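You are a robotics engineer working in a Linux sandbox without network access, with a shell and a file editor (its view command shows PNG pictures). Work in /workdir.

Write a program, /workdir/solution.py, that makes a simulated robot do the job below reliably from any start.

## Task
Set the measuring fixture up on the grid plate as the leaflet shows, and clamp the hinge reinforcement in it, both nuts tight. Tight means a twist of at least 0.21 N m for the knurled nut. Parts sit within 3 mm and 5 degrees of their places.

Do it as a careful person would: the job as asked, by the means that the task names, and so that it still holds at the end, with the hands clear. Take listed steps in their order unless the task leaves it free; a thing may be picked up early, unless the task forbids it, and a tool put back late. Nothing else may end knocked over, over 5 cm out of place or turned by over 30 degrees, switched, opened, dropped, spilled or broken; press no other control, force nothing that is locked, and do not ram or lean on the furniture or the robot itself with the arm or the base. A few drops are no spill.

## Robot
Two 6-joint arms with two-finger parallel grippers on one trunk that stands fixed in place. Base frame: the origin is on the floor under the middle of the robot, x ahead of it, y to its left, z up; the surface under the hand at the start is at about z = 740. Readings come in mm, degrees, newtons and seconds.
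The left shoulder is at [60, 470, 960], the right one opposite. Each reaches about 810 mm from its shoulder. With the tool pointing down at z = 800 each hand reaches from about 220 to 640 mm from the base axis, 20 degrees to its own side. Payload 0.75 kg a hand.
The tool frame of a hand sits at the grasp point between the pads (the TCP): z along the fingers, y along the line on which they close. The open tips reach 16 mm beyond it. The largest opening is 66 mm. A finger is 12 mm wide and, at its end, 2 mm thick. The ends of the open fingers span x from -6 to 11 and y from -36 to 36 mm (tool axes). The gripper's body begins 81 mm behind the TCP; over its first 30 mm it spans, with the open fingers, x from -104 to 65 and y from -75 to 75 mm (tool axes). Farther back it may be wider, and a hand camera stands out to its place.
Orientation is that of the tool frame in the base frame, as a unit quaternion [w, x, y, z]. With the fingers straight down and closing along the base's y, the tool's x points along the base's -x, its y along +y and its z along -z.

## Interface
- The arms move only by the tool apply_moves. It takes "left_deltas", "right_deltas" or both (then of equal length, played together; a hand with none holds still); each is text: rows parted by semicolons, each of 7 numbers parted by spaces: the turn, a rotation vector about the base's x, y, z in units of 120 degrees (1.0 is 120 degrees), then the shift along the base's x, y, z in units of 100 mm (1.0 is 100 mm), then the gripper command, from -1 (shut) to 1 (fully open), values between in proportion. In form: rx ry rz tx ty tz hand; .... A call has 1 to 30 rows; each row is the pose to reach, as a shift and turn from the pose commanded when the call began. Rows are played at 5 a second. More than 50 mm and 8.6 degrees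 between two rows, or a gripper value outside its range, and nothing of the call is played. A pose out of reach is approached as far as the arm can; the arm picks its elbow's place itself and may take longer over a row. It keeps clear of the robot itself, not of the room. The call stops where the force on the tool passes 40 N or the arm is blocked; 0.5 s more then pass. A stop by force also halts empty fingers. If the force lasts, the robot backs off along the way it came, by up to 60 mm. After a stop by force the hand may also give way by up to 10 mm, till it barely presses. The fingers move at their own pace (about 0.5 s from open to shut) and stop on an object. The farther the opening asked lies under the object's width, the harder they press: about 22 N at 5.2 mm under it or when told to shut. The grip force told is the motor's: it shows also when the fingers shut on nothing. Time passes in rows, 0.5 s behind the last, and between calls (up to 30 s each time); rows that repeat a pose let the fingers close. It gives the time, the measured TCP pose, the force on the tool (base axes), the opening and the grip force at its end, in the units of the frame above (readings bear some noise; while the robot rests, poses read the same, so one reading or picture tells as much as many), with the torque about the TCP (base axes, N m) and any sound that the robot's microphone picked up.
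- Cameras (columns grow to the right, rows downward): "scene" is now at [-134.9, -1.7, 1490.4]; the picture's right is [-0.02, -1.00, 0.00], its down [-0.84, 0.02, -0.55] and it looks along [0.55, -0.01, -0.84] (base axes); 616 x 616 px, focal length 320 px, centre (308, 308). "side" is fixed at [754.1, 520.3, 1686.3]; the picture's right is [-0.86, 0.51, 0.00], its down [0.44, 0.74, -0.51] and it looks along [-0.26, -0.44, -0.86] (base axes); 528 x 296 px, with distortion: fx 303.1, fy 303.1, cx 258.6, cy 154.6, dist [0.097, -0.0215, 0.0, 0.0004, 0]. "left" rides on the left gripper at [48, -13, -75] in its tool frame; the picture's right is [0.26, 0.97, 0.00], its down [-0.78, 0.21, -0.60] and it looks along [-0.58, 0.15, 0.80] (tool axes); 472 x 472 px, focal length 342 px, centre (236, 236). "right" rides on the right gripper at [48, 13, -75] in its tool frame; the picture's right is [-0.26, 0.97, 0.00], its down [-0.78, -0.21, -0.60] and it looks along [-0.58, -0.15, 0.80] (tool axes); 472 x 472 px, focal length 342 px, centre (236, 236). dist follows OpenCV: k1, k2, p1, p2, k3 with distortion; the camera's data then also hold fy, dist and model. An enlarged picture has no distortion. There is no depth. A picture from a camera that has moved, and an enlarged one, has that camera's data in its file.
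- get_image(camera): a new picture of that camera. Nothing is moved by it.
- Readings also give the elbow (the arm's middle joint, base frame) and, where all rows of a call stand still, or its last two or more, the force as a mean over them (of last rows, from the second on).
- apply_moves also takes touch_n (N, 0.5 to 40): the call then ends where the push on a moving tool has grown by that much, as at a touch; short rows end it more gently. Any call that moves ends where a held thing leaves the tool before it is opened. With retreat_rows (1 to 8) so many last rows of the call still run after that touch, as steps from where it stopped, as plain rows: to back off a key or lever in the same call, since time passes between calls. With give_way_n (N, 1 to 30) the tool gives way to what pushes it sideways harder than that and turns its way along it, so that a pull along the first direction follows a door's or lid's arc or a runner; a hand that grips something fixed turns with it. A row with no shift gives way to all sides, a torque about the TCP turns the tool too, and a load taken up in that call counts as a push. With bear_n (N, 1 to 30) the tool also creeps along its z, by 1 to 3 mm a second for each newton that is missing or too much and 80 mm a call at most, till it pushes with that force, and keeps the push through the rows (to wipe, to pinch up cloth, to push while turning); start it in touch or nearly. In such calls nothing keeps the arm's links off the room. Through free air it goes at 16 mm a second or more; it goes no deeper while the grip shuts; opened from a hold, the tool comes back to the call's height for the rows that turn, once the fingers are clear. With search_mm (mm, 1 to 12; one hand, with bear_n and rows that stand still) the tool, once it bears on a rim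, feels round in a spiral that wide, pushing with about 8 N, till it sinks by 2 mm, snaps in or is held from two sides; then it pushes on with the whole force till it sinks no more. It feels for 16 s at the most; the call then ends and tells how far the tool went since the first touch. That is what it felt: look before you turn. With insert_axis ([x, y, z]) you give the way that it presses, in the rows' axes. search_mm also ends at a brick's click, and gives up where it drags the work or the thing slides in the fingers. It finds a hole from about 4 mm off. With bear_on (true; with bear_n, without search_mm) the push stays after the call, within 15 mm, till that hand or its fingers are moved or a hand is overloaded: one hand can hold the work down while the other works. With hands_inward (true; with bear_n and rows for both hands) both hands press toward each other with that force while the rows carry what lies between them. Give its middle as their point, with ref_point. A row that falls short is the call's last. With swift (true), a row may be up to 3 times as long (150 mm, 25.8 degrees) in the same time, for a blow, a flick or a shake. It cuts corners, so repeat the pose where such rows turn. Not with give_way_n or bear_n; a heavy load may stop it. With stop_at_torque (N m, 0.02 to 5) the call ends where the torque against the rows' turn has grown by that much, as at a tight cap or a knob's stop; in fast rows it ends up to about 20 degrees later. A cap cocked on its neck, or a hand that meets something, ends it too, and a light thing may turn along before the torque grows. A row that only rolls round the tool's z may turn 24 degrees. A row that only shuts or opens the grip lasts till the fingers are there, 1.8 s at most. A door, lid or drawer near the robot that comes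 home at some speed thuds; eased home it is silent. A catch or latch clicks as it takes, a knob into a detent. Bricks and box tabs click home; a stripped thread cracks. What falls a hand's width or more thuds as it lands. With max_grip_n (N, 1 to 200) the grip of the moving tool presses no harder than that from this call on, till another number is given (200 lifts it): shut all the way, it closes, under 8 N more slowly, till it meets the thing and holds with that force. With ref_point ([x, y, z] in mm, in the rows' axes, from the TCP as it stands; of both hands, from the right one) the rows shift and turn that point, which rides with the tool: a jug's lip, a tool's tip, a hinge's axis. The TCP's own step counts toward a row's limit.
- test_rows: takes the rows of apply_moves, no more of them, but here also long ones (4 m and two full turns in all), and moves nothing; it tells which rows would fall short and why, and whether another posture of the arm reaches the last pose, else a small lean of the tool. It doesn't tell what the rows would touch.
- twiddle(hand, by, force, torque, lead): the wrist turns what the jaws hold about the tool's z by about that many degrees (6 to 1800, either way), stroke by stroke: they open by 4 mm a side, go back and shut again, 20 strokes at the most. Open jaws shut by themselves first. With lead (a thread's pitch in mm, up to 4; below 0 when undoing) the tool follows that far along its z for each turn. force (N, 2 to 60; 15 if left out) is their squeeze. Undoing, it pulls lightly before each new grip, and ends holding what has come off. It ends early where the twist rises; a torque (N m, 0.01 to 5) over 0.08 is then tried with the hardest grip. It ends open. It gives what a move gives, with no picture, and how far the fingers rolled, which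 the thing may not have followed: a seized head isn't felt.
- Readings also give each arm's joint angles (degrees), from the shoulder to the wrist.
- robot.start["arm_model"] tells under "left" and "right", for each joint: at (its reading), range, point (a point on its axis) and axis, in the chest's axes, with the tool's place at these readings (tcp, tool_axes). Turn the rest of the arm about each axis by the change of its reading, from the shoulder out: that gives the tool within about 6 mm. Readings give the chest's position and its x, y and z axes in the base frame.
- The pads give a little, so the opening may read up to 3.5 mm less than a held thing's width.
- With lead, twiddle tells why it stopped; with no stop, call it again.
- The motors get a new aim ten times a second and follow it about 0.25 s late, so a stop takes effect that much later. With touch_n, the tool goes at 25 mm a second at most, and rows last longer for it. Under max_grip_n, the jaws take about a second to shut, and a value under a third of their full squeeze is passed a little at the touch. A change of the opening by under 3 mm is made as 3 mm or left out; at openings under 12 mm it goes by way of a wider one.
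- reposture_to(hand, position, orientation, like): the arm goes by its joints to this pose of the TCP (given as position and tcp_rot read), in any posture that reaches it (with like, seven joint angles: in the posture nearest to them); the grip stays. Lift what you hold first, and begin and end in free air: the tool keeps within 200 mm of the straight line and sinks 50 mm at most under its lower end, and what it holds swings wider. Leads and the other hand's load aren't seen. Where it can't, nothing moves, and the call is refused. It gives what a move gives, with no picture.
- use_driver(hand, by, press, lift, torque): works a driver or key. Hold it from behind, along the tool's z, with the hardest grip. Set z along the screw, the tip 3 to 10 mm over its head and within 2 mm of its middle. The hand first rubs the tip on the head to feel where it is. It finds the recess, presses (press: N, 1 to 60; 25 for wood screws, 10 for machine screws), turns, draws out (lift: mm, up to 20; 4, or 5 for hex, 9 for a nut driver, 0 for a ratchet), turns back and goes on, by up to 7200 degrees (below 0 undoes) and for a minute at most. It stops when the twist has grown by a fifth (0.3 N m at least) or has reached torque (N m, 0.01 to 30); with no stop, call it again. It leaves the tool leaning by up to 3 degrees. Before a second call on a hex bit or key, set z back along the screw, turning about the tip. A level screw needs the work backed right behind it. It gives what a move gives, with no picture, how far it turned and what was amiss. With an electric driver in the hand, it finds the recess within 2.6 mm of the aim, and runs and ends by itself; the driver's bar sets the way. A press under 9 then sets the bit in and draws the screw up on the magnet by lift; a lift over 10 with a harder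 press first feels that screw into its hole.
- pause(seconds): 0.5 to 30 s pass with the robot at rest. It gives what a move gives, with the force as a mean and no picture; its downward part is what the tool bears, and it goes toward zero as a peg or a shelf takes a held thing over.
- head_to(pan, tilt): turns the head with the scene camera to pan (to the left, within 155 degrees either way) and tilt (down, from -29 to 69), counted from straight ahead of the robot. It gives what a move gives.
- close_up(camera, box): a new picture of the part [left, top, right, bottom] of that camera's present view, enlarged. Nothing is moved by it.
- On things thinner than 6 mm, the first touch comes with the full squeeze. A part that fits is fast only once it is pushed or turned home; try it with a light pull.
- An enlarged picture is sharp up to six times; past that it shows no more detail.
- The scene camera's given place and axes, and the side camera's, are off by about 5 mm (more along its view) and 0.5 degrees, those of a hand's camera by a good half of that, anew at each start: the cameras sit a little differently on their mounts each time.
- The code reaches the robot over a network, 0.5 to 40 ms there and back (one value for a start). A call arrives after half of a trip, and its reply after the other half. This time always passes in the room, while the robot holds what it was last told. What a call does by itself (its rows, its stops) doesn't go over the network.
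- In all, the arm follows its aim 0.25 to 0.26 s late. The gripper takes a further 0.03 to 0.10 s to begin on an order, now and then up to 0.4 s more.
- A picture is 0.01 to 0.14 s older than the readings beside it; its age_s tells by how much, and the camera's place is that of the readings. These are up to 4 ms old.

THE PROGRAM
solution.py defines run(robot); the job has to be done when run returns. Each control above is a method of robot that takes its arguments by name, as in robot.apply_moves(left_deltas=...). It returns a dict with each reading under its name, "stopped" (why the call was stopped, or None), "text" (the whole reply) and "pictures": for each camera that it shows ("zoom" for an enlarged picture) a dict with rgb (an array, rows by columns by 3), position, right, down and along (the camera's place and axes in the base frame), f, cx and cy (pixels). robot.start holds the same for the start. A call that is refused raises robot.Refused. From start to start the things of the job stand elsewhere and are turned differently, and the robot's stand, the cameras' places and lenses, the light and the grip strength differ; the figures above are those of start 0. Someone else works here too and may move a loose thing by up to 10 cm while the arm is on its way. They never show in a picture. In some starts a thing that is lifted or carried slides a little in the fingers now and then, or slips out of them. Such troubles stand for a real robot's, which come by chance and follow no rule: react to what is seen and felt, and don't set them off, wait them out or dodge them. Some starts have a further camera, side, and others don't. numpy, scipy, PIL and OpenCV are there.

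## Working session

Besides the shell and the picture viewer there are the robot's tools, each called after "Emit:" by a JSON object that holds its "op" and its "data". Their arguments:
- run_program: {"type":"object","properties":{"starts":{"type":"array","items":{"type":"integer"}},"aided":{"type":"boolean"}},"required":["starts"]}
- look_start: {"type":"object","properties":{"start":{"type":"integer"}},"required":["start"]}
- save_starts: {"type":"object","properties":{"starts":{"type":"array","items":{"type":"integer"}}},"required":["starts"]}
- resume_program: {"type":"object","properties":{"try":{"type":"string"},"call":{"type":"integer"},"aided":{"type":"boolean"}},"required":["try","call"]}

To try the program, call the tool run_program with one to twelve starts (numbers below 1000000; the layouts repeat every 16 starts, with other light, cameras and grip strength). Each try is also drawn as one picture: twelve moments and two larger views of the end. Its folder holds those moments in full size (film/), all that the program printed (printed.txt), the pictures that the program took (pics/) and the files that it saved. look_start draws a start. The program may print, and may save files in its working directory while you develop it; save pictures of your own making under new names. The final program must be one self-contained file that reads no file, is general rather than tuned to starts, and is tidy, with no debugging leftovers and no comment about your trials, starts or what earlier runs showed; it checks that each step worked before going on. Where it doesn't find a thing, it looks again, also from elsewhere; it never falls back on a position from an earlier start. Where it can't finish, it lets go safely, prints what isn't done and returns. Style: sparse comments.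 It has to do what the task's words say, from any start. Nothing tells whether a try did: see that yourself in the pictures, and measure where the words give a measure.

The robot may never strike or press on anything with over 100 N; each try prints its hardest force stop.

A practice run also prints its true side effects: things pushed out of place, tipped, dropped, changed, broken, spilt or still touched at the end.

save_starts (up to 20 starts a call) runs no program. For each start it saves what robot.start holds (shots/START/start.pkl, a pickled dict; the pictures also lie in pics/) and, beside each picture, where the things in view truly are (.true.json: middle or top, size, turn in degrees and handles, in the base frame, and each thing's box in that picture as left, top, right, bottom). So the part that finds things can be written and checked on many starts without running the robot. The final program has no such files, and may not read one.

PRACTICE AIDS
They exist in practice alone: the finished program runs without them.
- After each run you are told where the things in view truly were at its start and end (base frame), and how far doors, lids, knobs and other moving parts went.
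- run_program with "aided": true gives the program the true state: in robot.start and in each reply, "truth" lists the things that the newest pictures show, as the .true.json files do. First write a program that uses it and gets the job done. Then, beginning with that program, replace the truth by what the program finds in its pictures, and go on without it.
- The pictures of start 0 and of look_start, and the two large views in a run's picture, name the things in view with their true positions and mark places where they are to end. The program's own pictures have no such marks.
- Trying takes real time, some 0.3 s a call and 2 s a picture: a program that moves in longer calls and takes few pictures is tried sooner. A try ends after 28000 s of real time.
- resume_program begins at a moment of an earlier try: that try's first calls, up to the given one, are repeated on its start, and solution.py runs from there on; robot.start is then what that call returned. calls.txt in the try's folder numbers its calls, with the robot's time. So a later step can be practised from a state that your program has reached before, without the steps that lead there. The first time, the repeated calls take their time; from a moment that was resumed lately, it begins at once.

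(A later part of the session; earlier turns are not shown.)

View /workdir/tmp/a.png

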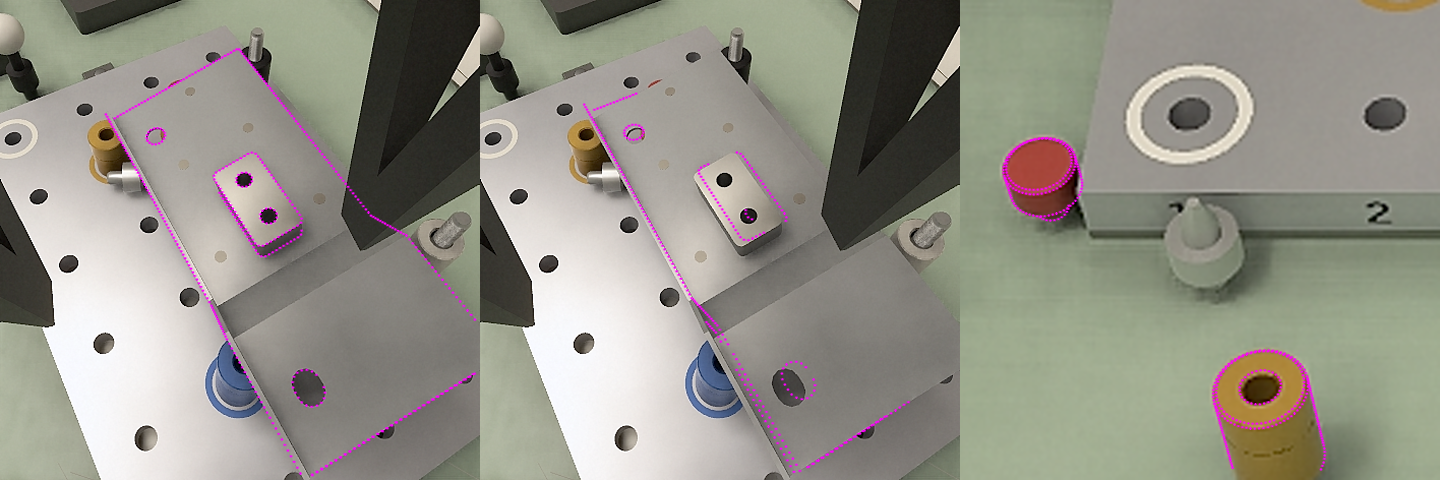

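```bash
cd /workdir && ls && wc -l src/*.py && ls dev && cat dev/build.py && cat dev/rec.py
```

```text
dev
pics
runs
shots
solution.py
src
src_028
src_029
src_043
start0
tmp
tools_m.py
   239 src/a_core.py
   207 src/b_plate.py
   260 src/c_arm.py
   224 src/d_shapes.py
   110 src/e_fit.py
   309 src/f_find.py
   457 src/g_plan.py
   259 src/h_cell.py
   521 src/i_work.py
   261 src/j_job.py
  2847 total
a10.py
a11.py
a12.py
a9.py
an1.py
an2.py
an3.py
an4.py
an5.py
base0.py
build.py
cal5.py
cal7.py
cal8.py
cal9.py
ck.py
col.py
dims.py
e1.py
e10.py
e2.py
e3.py
e4.py
e5.py
e6.py
e7.py
e8.py
e9.py
ed.py
f1.py
f2.py
f3.py
fr0.py
fr1.py
fr2.py
fr3.py
g1.py
h1.py
h2.py
h3.py
k1.py
k2.py
k3.py
kin0.py
leaf.py
lib.py
lint.py
m4.py
m5.py
maps.py
meas1.py
meas2.py
meas3.py
mkx.sh
n1.py
n2.py
n3.py
n4.py
n5.py
n6.py
nutlog.py
p1.py
p2.py
p3.py
p4.py
p5.py
pall.sh
q1.py
q2.py
r1.py
r2.py
r3.py
rec.py
s1.py
s2.py
s3.py
s4.py
sheet.py
st1.py
st2.py
st3.py
st4.py
st5.py
st6.py
stats.py
steps.py
t1.py
tr.sh
v1.py
v2.py
v3.py
v4.py
v5.py
v6.py
v7.py
v8.py
v9.py
views.py
w1.py
w2.py
w3.py
w4.py
w5.py
w6.py
why.py
x10.py
x11.py
x12.py
x13.py
x14.py
x15.py
x16.py
x6.py
x7.py
x8.py
x9.py
x_rel.py
x_tmp.py
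"""build.py [exp files...]: concatenates src (+ dev extras) into solution.py"""
import sys,glob
s=''.join(open(f).read() for f in sorted(glob.glob('/workdir/src/*.py')))
for f in sys.argv[1:]: s+='\n\n'+open('/workdir/dev/'+f).read()
open('/workdir/solution.py','w').write(s); compile(s,'solution.py','exec'); print(len(s.splitlines()),'lines')
import pickle as _pk, time as _tm, traceback as _tb
np.set_printoptions(precision=2, suppress=True, linewidth=200)
_REC=[]
class _Pk(_pk.Pickler):
    def persistent_id(s,o):
        if isinstance(o,Pose): return ('Pose',o.p.tolist(),o.R.tolist())
def _fmt(x):
    if isinstance(x,(float,np.floating)): return '%.2f'%x
    if isinstance(x,np.ndarray): return '['+' '.join(('%.1f' if abs(v)>=.095 and abs(v)<100 else '%.0f' if abs(v)>=100 else '%.2f')%v for v in x.ravel())+']'
    if isinstance(x,(list,tuple)): return '('+' '.join(_fmt(v) for v in x)+')'
    return str(x)
def trace(*items,view=None,things=()):
    r=_REC[0]; line='%d %.0fs '%(r.n,r.t)+' '.join(_fmt(i) for i in items)
    r.txt.write(line+'\n'); r.txt.flush()
    if view is not None:
        d={k:v for k,v in view.__dict__.items() if k!='rgb'}; d['jpg']=cv2.imencode('.jpg',np.ascontiguousarray(view.rgb),[1,95])[1]
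        r.note('view',line,d,[(t.shape.name,t.pose) for t in things])
class Recorder:
    def __init__(s, robot):
        s._r=robot; s.start=robot.start; s.Refused=robot.Refused; s.f=open('log.pkl','wb'); s.txt=open('trace.txt','w'); s.n=0; s.t=0; s.last=robot.start; s.real=0; s.t0=_tm.time()
        _REC[:]=[s]
    def note(s,*item):
        _Pk(s.f).dump(item); s.f.flush()
    def __getattr__(s,name):
        f=getattr(s._r,name)
        def g(**kw):
            if s.n>3600 or _tm.time()-s.t0>5400: raise SystemError("watchdog")
            t=_tm.time(); r=f(**kw); s.real+=_tm.time()-t; s.n+=1; s.t=r.get('t',s.t)
            if 'left_position' in r: s.last=r
            s.reply=r
            s.note(name,kw,{k:v for k,v in r.items() if k!='pictures'},s.n)
            if r.get('stopped'): trace('STOP',r['stopped'])
            txt=r.get('text','')
            for ln in txt.splitlines():
                if 'sound' in ln.lower() or 'heard' in ln.lower(): trace('SOUND',ln[:150])
            return r
        return g
_SHAPES={s.name:s for s in [*PARTS,*RACKS,PLATE,STUD,LEAFLET]}
class _Ck(_pk.Pickler):
    def persistent_id(s,o):
        if isinstance(o,Shape): return ('shape',o.name)
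        if isinstance(o,Recorder): return ('robot',)
        if isinstance(o,type) and o.__module__==Pose.__module__: return ('class',o.__name__)
        if isinstance(o,np.ndarray) and o.dtype==np.uint8 and o.size>1e4: return ('rgb',)
    def reducer_override(s,o):
        if not isinstance(o,type) and type(o).__module__==Pose.__module__ and hasattr(o,'__dict__') and not callable(o) or isinstance(o,Pose):
            return (object.__new__,(type(o),),o.__dict__)
        return NotImplemented
class _Rk(_pk.Unpickler):
    def persistent_load(s,i): return {'shape':lambda:_SHAPES[i[1]],'robot':lambda:_REC[0],'class':lambda:globals()[i[1]],'rgb':lambda:None}[i[0]]()
def checkpoint(obj):
    n=_REC[0].n; _Ck(open('ck%d.pkl'%n,'wb')).dump(obj); trace('ck',n)
def restore(run,n):
    _REC[0].n=n; return _Rk(open('/workdir/runs/%s/ck%d.pkl'%(run,n),'rb')).load()
```

```bash
cd /workdir && cat src/j_job.py
```

```text
# ---------------------------------------------------------------- the job

@dataclass(eq=False)
class Step:
    """A part's place in the plate's frame, how deep it is set in, and from how high it is let go."""
    shape: Shape
    place: tuple
    depth: float
    drop: float


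STEPS = [Step(GOLD, (25, 75, -14), 14, 3), Step(GOLD, (-25, 75, -14), 14, 3),
         Step(BLUE, (25, -75, -14), 14, 3), Step(BLUE, (-25, -75, -14), 14, 3),
         Step(PAD, (25, 75, 20), 10, 3), Step(PAD, (25, -75, 40), 10, 3),
         Step(PIN, (-25, 75, 20), 10, 3), Step(PIN, (-25, -75, 40), 10, 3),
         Step(BLACK_SPACER, (75, 75, 0), 62, 2.5), Step(WHITE_SPACER, (75, -75, 0), 82, 2.5),
         Step(HINGE, (0, 0, 40), 13, 1.5),
         Step(FINGER, (75, 75, 42), 20, 1.5), Step(FINGER, (75, -75, 62), 20, 1.5),
         Step(NUT, (75, 75, 52), 10, 0), Step(NUT, (75, -75, 72), 10, 0),
         Step(SPHERE, (-75, 125, -14), 14, 3), Step(SPHERE, (-75, -125, -14), 14, 3)]
PATIENCE = 20


class Job:
    def __init__(self, robot):
        self.cell = Cell(robot)
        self.rig, self.worker, self.trouble, self.lost = self.cell.rig, None, None, []
        self.tightened, self.corrections, self.clamps_checked = {}, collections.Counter(), False
        self.reachable, self.strandings, self.mishap = set(), dict.fromkeys(PARTS, 0), np.array([530, 0, TABLE])

    def seat(self, step):
        return self.cell.plate * Pose(step.place)

    def part_at(self, step):
        """The part that has been set in a step's place, if any."""
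        return next((thing for thing in self.cell.things if thing.placed and thing.shape is step.shape
                     and norm((thing.pose.p - self.seat(step).p)[:2]) < 5), None)

    def open_steps(self):
        return [step for step in STEPS if not self.part_at(step) or (step.shape is NUT and step not in self.tightened)]

    def goal(self, step):
        seat = self.seat(step)
        bearing = (HINGE, FINGER) if step.shape in (FINGER, NUT) else ()
        seats = tuple(thing for thing in self.cell.things
                      if thing.placed and (thing.distance(seat.p) < 3 or thing.shape in bearing))
        return Stop(seat.raised(step.drop), step.depth - step.drop, 0, step.drop, seats)

    def to_come(self, before=None):
        """The parts of the fixture that are yet to be set, up to a step."""
        return [Thing(step.shape, self.seat(step), placed=True)
                for step in itertools.takewhile(lambda step: step is not before, self.open_steps())
                if not self.part_at(step)]

    def stranded(self):
        """A loose part that would be hard to take once the fixture has grown."""
        fixed, loose = split_loose(self.cell.things)
        for part in (part for part in loose if part not in self.reachable):
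            self.reachable.add(part)
            last = [step for step in STEPS if step.shape is part.shape][-1]
            now, later = (Planner(self.rig, part, things).best_at(starts_of(part, things), 14)[0]
                          for things in (fixed, fixed + self.to_come(last)))
            if later > min(now + 3, 14) and last is not self.open_steps()[0]:
                self.reachable.remove(part)
                return part
        return None

    def aside(self, part, room=()):
        """The way to a free place on the table, out of the room that another part needs."""
        others = self.cell.others(part) + self.to_come() + list(room)
        return plan(self.rig, part, self.cell.things, table_stops(part.shape, others, 8))

    def stack(self, thing):
        """A part of the fixture, and those that are set over it."""
        parts, stack = [part for part in map(self.part_at, STEPS) if part], [thing]
        for part in parts[parts.index(thing) + 1:]:
            stack += [part] * any(overlaps(Thing(below.shape, below.pose.raised(6)), part) for below in stack)
        return stack

    def hindrance(self, part):
        """What has to come off the fixture first, for a hand to get at a loose part."""
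        parts = [thing for thing in map(self.part_at, STEPS) if thing]
        near = sorted((thing for thing in parts if thing.distance(part.middle) < 70), key=lambda thing: thing.distance(part.middle))
        stacks = [set(self.stack(thing)) for thing in near[:5]]
        for removed in sorted(stacks + [a | b for a, b in itertools.combinations(stacks, 2) if not (a <= b or b <= a)], key=len):
            things = self.cell.others(*removed)
            if all(thing.shape is not NUT for thing in removed) and Planner(self.rig, part, things).best_at(starts_of(part, things), 16)[1]:
                return max(removed, key=parts.index)
        return None

    def first_move(self, ways):
        """What to do first on the best of these ways: a part and its leg."""
        way, room = min(ways, key=lambda way: way.cost), []
        for _ in range(3):
            if not way.legs:
                break
            if not way.blockers:
                trace("=====", way.part.shape.name, way.cost, [(leg.hand, round(180 - leg.place.lean)) for leg in way.legs], way.legs[0].start.skew)  # dev
                return way.part, way.legs[0]
            room += way.room
            ways = [self.aside(blocker, room) for blocker in way.blockers]
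            way = min(ways, key=lambda way: way.cost)
        for stuck in ways:
            way = plan_shove(self.rig, stuck.part, self.cell.things)
            if way.legs:
                trace("===== shove", stuck.part.shape.name, way.cost, way.part.shape.name, way.legs[0].stop.shove)  # dev
                return way.part, way.legs[0]
        for stuck in ways:
            self.cell.verify(stuck.part)
            hindrance = self.hindrance(stuck.part) if stuck.part.vouched else None
            if hindrance:
                trace("===== hindrance", stuck.part.shape.name, hindrance.shape.name, hindrance.middle)  # dev
                hindrance.placed = False
                self.reachable.discard(stuck.part)
                return self.first_move([self.aside(hindrance)])
        raise Stuck("no way was found to take the %s" % way.part.shape.name)

    def choose(self, step, goal):
        for part in self.cell.things:
            if part.shape is HINGE and part.loose and part.depth:
                return self.first_move([self.aside(part)])
        part = self.stranded()
        if part:
            self.strandings[part.shape] += 1
            try:
                if self.strandings[part.shape] < 10:
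                    return self.first_move([self.aside(part)])
            except Trouble:
                self.reachable.add(part)
        ways, loose = [], [thing for thing in self.cell.things if thing.shape is step.shape and thing.loose]
        for part in sorted(loose, key=lambda thing: -thing.pose.p[1] * np.sign(step.place[1])):
            ways.append(plan(self.rig, part, self.cell.things, [goal]))
            if ways[-1].cost < 7.5:
                break
        if not ways:
            self.lost = []
            raise Stuck("no %s was found" % step.shape.name)
        return self.first_move(ways)

    def accept(self, step, part):
        part.placed, part.vouched = True, False
        if step.shape is not NUT:
            part.pose, part.depth = self.seat(step), step.depth

    def set_part(self, step):
        """Does the next move toward having the step's part in its place."""
        for part in self.cell.things:
            if part.loose and part.shape is step.shape and agree(step.shape, part.pose, self.seat(step)):
                return self.accept(step, part)
        goal = self.goal(step)
        part, leg = self.choose(step, goal)
        self.reachable.discard(part)
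        self.worker = (NutRunner if leg.stop is goal and step.shape is NUT else Worker)(self.cell, leg.hand, part)
        if self.worker.move(leg) and leg.stop is goal:
            self.accept(step, part)

    def finger_is_true(self, step):
        """Looks at the finger under a step's nut; one that has turned is to be set anew, and its nut tightened again."""
        finger = self.part_at(STEPS[STEPS.index(step) - 2])
        seen = self.cell.inspect(finger, [finger.pose * Pose(R=rz(yaw)) for yaw in range(-40, 41, 10) if yaw])
        if seen is None or apart(FINGER, seen.pose, finger.pose)[1] < 3.3 + 0.5 * self.corrections[step]:
            return True
        self.corrections[step] += 1
        finger.pose, finger.placed = Pose(finger.pose.p, rz(seen.pose.yaw)), False
        self.tightened.pop(step, None)
        return False

    def clamp(self, step):
        if self.finger_is_true(step):
            self.worker = NutRunner(self.cell, "left", self.part_at(step))
            self.tightened[step] = self.worker.run_down(self.seat(step))

    def look_at_seat(self, step):
        """A part that has left the hand may have come down in or over its place."""
        seat = self.seat(step)
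        guesses = [seat.raised(rise) for rise in range(5, min(step.depth, 20) + 1, 5)] + cocked(step.shape, seat)
        guesses += [seat * Pose(R=rz(yaw)) for yaw in range(-180, 180, 15) if step.shape is FINGER]
        seen = self.cell.inspect(Thing(step.shape, seat), guesses)
        if seen and (step.shape is HINGE or (seen.score > 0.45 and norm((seen.pose.p - seat.p)[:2]) < 4)):
            seen.pose, seen.depth = upright_like(seen.pose, step.shape, seat), step.depth
            seen.placed, seen.vouched = step.shape is NUT, True
            self.cell.things.append(seen)

    def look_at_seats(self):
        """Looks for each newly missing part at its next place."""
        empty = [step for step in self.open_steps() if not self.part_at(step)]
        for shape in dict.fromkeys(self.cell.missing()):
            if self.cell.missing().count(shape) > self.lost.count(shape):
                self.look_at_seat(next(step for step in empty if step.shape is shape))

    def take_stock(self):
        """Backs out of the last trouble, and brings the picture of the table up to date."""
        cell, worker, trouble = self.cell, self.worker, self.trouble
        self.worker = self.trouble = None
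        if isinstance(trouble, Surprise):
            return
        if worker and trouble:
            self.mishap = worker.arm.tool.p
            worker.arm.setbacks.append(worker.arm.tool)
            worker.back_out()
            if isinstance(trouble, Absent):
                (cell.verify if worker.part.placed else cell.disown)(worker.part)
            if norm(self.mishap - cell.plate.p) < 200:
                self.look_at_seats()
        cell.refresh()
        self.look_at_seats()
        if cell.missing() and cell.missing() != self.lost:
            cell.search(self.mishap)
        self.lost = cell.missing()

    def work(self):
        tries = collections.Counter()
        while tries[len(self.open_steps())] < PATIENCE:
            tries[len(self.open_steps())] += 1
            try:
                self.take_stock()
                checkpoint(self)  # dev
                steps = self.open_steps()
                if steps and steps[0].shape is SPHERE and not self.clamps_checked:
                    self.clamps_checked = all([self.finger_is_true(step) for step in STEPS if step.shape is NUT])
                elif steps:
                    (self.clamp if self.part_at(steps[0]) else self.set_part)(steps[0])
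                else:
                    return
            except Trouble as trouble:
                trace("TROUBLE", str(trouble))  # dev
                self.trouble = trouble
                tries[len(self.open_steps())] += 3 * isinstance(trouble, Stuck)

    def leave(self):
        """Lets go of everything, and takes the hands clear."""
        with contextlib.suppress(Trouble):
            if self.worker:
                self.worker.back_out()
            self.cell.park()

    def report(self):
        steps = self.open_steps()
        for step in steps:
            side = "left " if step.place[1] > 0 else "right " if step.place[1] < 0 else ""
            print("Not done: the %s%s is not %s." % (side, step.shape.name, "tight" if self.part_at(step) else "in its place"))
        if steps and self.trouble:
            print("The last trouble: %s." % self.trouble)
        if not all(self.tightened.values()):
            print("A nut is down and was turned with the whole grip, but its twist was not felt.")
        if not steps:
            print("The fixture is set up and the hinge reinforcement is clamped.")


def run(robot):
    robot = Recorder(robot)  # dev
    job = Job(robot)
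    try:
        job.cell.prepare()
        job.work()
    except Trouble as trouble:
        job.trouble = trouble
    job.leave()
    job.report()
```

```bash
cd /workdir && cat src/h_cell.py
```

```text
# ---------------------------------------------------------------- what stands where

PARK = {hand: ik(hand, np.array([250, 520 * side, 1020]), tool_axes(15 * side, 0)) for hand, side in SIDE.items()}


def looking(hand, target, distance, azimuth, elevation, roll=0):
    """The tool's pose at which the hand's camera looks at a target."""
    axes = rz(azimuth) @ ry(elevation) @ np.array([[0.0, 0, 1], [1, 0, 0], [0, 1, 0]]) @ rz(roll)
    return Pose(target - distance * axes[:, 2], axes) * CAMERA[hand].inv()


def calibration_postures(hand, plate, count=9):
    """Postures as unlike as can be, all with a good view of the plate; the safest comes first."""
    options = []
    for distance, swing, elevation, roll in itertools.product((200, 260, 330), (-45, 0, 45), (35, 55, 75), (-70, 0, 70)):
        pose = looking(hand, plate([-15, 30 * SIDE[hand], 0]), distance, azimuth_from(hand, plate.p) + swing, elevation, roll)
        q = ik(hand, pose.p, pose.R)
        if within_limits(q, 4 * SPARE) and q[4] > 18 and pose(EXTREMES)[:, 2].min() > 875 and pose.p[0] < plate.p[0] + 60:
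            options.append((elevation - 0.2 * (abs(roll) + abs(swing)) + 0.01 * distance, q))
    Q = np.array([q for _, q in sorted(options, key=lambda option: -option[0])])
    chosen = [0]
    while len(chosen) < min(count, len(Q)):
        chosen.append(int(np.argmax(norm((Q[:, None] - Q[chosen]) * [3, 2, 2, 1, 1.5, 1]).min(1))))
    order = [chosen.pop(0)]
    while chosen:
        order.append(chosen.pop(int(np.argmin(norm(Q[chosen] - Q[order[-1]])))))
    return Q[order]


def best_view(views, point):
    return max(views, key=lambda view: min(*view.project(point), *(view.size - view.project(point))) / view.f)


class Cell:
    """The things on the table, kept up to date by looking."""

    def __init__(self, robot):
        self.rig, self.things, self.ghosts, self.colours = Rig(robot), [], [], {}
        self.arms, self.looked_at, self.covered = self.rig.arms, [], 0

    @property
    def plate(self):
        return self.rig.calibration.plate

    def others(self, *left_out):
        return [thing for thing in self.things if thing not in left_out]

    def go(self, arm, q, load=None, without=()):
        for pace in (24 if load else 40, 5, 2):
            start = arm.q
            if not arm.follow(route(arm, q, self.others(*without), load, pace)):
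                return
            if not arm.drags(start, q):
                break
        raise Trouble("the %s arm was stopped on its way" % arm.hand)

    def park(self, but=None):
        for hand, arm in self.arms.items():
            if hand != but and abs(arm.q - PARK[hand]).max() > 4:
                try:
                    self.go(arm, PARK[hand])
                except Trouble:
                    arm.glide(arm.tool.shifted(UP * 40 + 15 * unit((SHOULDER[hand] - arm.tool.p) * [1, 1, 0])))
                    self.go(arm, PARK[hand])

    def close_up(self, camera, points, margin):
        view = self.rig.close_up(camera, points, margin)
        view.grey, view.table = self.colours[camera]
        view.shade, view.glare = (0.45, 0.85) if camera in SIDE else (0.0, 0.0)
        return view

    def find_plate(self):
        for pan, tilt in ((0, 50), (0, 44), (12, 50), (-12, 50)):
            self.rig.call("head_to", pan=pan, tilt=tilt)
            self.rig.lenses["scene"] = self.rig.picture("scene")
            view = self.rig.close_up("scene", box((390, 670), (-330, 330), (PLATE_TOP,)), 0)
            plate = match_grid(view, np.array([530, 0, PLATE_TOP]), np.arange(-10, 11, 2), 220, 21)[0]
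            if plate is not None and self.aim_scene(plate):
                return plate
        raise Trouble("the plate was not found")

    def aim_scene(self, plate):
        """Takes the scene camera's true place and colours from the plate."""
        view = self.rig.close_up("scene", plate(HOLES), 40)
        if sight_plate(view, plate, 40) is None:
            return False
        self.rig.lenses["scene"].pose = view.pose
        self.colours["scene"] = plate_tone(view, plate), table_tone(view, plate)
        return True

    def set_fixtures(self):
        plate = self.plate
        view = self.close_up("scene", plate(box((100, 480), (-330, 330), (-20, 200))), 0)
        self.things = [Thing(PLATE, plate, placed=True), *(Thing(STUD, plate * Pose(top), placed=True) for top in STUDS.values()),
                       locate(LEAFLET, plate * Pose([200, 0, -20]), view, 160, np.arange(-14, 15))]

    def calibrate(self, arm):
        calibration, colours = self.rig.calibration, []
        for q in calibration_postures(arm.hand, self.plate):
            self.go(arm, q)
            view = self.rig.picture(arm.hand)
            holes = sight_plate(view, self.plate, 70 if len(colours) < 3 else 15)
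            if holes is not None and holes.sum() >= 8:
                calibration.add(arm.hand, arm.q, view, holes)
                calibration.solve()
                colours.append((plate_tone(view, self.plate), table_tone(view, self.plate)))
        if len(colours) < 4:
            raise Trouble("the %s camera does not see the plate" % arm.hand)
        self.colours[arm.hand] = np.median(colours, axis=0)
        self.park()

    def prepare(self):
        for hand, arm in self.arms.items():
            arm.anchor(PARK[hand])
        self.rig.calibration.plate = self.find_plate()
        self.set_fixtures()
        for arm in self.arms.values():
            self.calibrate(arm)
        self.aim_scene(self.plate)
        self.set_fixtures()
        for shape, xy in RACKS.items():
            self.things.append(Thing(shape, self.plate * Pose([*xy, -20])))
            self.find_rack(self.things[-1], 30)
        self.survey()

    def find_rack(self, rack, swing):
        view = self.close_up("scene", rack.pose(rack.shape.corners), 130)
        rough = locate(rack.shape, rack.pose, view, 120, np.arange(-swing, swing + 1, 3))
        rack.pose = locate(rack.shape, rough.pose, view, 6, np.arange(-3, 4)).pose

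    def missing(self):
        return [shape for shape, count in PARTS.items() for _ in range(count - sum(t.shape is shape for t in self.things))]

    def tiles(self):
        return [self.close_up("scene", box((x - 155, x + 155), (y - 160, y + 160), (750,)), 25)
                for x in (330, 640) for y in (-480, -160, 160, 480)]

    def gone(self, thing, views):
        """Whether the views show that a thing is no longer in its place."""
        known, view = self.others(thing), best_view(views, thing.middle)
        if thing.vouched or share_shown(thing, view, [other for other in known if other.distance(thing.middle) < 400]) < 0.5:
            return False
        seen = judge(thing.shape, thing.pose, view, known)
        return seen.score < 0.22 or norm(seen.middle - thing.middle) > 9

    def forget(self, thing):
        self.things = self.others(thing)

    def survey(self):
        """Looks over the whole table from the head, and finds what is missing or has moved."""
        views = self.tiles()
        for thing in [thing for thing in self.things if thing.shape in (*PARTS, *RACKS) and self.gone(thing, views)]:
            trace("gone", thing.shape.name, thing.middle)  # dev
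            if thing.shape in RACKS:
                self.find_rack(thing, 45)
            elif not thing.placed:
                self.forget(thing)
            elif HINGE not in self.missing():
                self.verify(thing)
        found = discover(views, self.missing(), self.things)
        ghosts = [thing for thing in found if any(norm(thing.middle - ghost) < 4 for ghost in self.ghosts)]
        if ghosts:
            found = discover(views, self.missing(), self.things + ghosts)
        trace("found", len(found), len(ghosts), [(t.shape.name, t.middle, round(t.pose.lean)) for t in found if len(found) < 5])  # dev
        self.things += found
        for thing in found:
            if thing.score < 0.5:
                self.verify(thing)

    def refresh(self):
        """Parks the arms and makes sure that all is where it is believed to be."""
        self.park()
        views = [self.close_up("scene", box((260, 800), (y - 230, y + 230), (750,)), 0) for y in (-400, 0, 400)]
        if self.missing() or any(self.gone(thing, views) for thing in self.things if thing.shape in (*PARTS, *RACKS)):
            self.survey()

    def face(self, thing, distances=(170, 230, 300)):
        """Takes a hand's camera to where it sees a thing best; returns the hand, and what else it sees."""
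        obstacles, options = Obstacles(self.things), []
        near = [other for other in self.others(thing) if other.distance(thing.middle) < 300]
        for hand, distance, swing, elevation in itertools.product(SIDE, distances, (-50, -25, 0, 25, 50), (30, 45, 60, 75, 90)):
            tool = looking(hand, thing.middle, distance, azimuth_from(hand, thing.middle) + swing, elevation)
            q, lens = self.arms[hand].joints(tool, SPARE), copy.copy(self.rig.lenses[hand])
            if q is not None and obstacles.clearance(hand_bodies(hand, tool, OPEN), 30) > 25:
                lens.pose = tool * CAMERA[hand]
                shown = share_shown(thing, lens, near + jaws(tool, OPEN) + [Thing(BODY, Pose())])
                options.append((shown - 0.02 * strain(q) - distance / 1500 - abs(elevation - 55) / 300, hand, q))
        if not options:
            raise Trouble("no hand gets a view of the %s" % thing.shape.name)
        _, hand, q = max(options, key=lambda option: option[0])
        arm = self.arms[hand]
        self.park(but=hand)
        arm.opening = OPEN
        self.go(arm, q)
        return hand, self.others(thing) + jaws(arm.tool, arm.gap)

    def inspect(self, thing, guesses=()):
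        """The thing as a hand's camera sees it, near its pose or near one of the guesses; None if it is not there."""
        shape, poses = thing.shape, [thing.pose, *guesses]
        hand, known = self.face(thing, (260, 330) if shape is HINGE else (170, 230, 300))
        view = self.close_up(hand, np.vstack([pose(shape.corners) for pose in poses]), 40 if shape is HINGE else 8)
        seen = [find_near(Thing(shape, pose), view, known, 3) for pose in poses]
        seen += [find_hinge(thing.pose, view, known, 60)] if shape is HINGE and seen[0].score < 0.45 else []
        seen = max(seen, key=lambda guess: guess.score)
        trace("inspect", shape.name, seen.middle - thing.middle, wrap(seen.pose.yaw - thing.pose.yaw), seen.pose.lean, seen.score, view=view, things=[seen])  # dev
        return seen if seen.score > SEEN else None

    def disown(self, thing):
        """Forgets a part that is not there, whatever the head's camera makes of that place."""
        self.forget(thing)
        self.ghosts.append(thing.middle)

    def verify(self, thing):
        """Keeps a doubtful part only if a close look shows it."""
        guesses = [thing.pose.raised(rise) for rise in (-6, -3, 3) if thing.placed]
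        guesses += [thing.pose * Pose(R=rz(yaw)) for yaw in range(-40, 41, 10) if thing.shape is FINGER]
        thing.vouched = self.inspect(thing, guesses) is not None
        if not thing.vouched:
            self.disown(thing)

    def look_around(self, spot):
        """Takes in the missing parts that a hand's camera sees at a spot; returns that view and where else some may lie."""
        hand, known = self.face(Thing(NUT, Pose(spot - 8 * UP)), (230, 300, 360))
        views, hints = [self.close_up(hand, spot, margin) for margin in (1000, 45)], []
        for view, propped in itertools.product(views[::-1], (False, True)):
            for rough in discover([view], self.missing(), known, 0.2, propped):
                seen = find_near(rough, self.close_up(hand, rough.pose(rough.shape.corners), 10), known, 5)
                trace("searched", propped, seen.shape.name, seen.middle, seen.pose.lean, rough.score, seen.score, view=view, things=[seen])  # dev
                if seen.score > 0.45 and sum(norm(seen.middle - ghost) < 6 for ghost in self.ghosts) < 2:
                    self.things.append(Thing(seen.shape, seen.pose if propped else rough.pose, depth=seen.depth, vouched=True))
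                    known.append(self.things[-1])
                elif norm(rough.middle - spot) > 30:
                    hints.append(rough.middle)
        return views[0], known, hints

    def search(self, near):
        """Looks for the missing parts with the hands' cameras: where something shows, near a place, and behind things."""
        spots = np.array([[x, y, levels_at((x, y), self.things)[0] + 8] for x in range(220, 861, 20) for y in range(-660, 661, 20)])
        odds = (np.min([thing.distance(spots) for thing in self.things], axis=0) > 3) * np.exp(-norm(spots - near) / 170)
        odds *= 1 + 6 * hidden(spots, self.rig.camera("scene").p, self.things + [Thing(BODY, Pose())])
        hints = [view.on_level(pixel, PLATE_TOP) for view in self.tiles() for _, pixel, _ in seeds(view, set(self.missing()), self.things)]
        hints, close = sorted(hints, key=lambda hint: norm(hint - near))[:4], np.exp(-(norm(spots[:, None] - spots) / 45) ** 2)
        for _ in range(14):
            if not self.missing():
                break
            hints = [hint for hint in hints if sum(norm(hint - spot) < 20 for spot in self.looked_at) < 2]
            left = odds * 0.15 ** self.covered
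            spot = hints.pop(0) if hints else spots[np.argmax(left * (close @ left))]
            trace("look around", spot, len(hints))  # dev
            self.looked_at.append(spot)
            self.covered = self.covered + (norm(spots - spot) < 30)
            with contextlib.suppress(Trouble):
                view, known, more = self.look_around(spot)
                hints += more
                self.covered += view.inside(view.project(spots), 30) & ~hidden(spots, view.pose.p, known) & (norm(spots - view.pose.p) < 450)
        if not self.missing():
            self.looked_at, self.covered = [], 0
```

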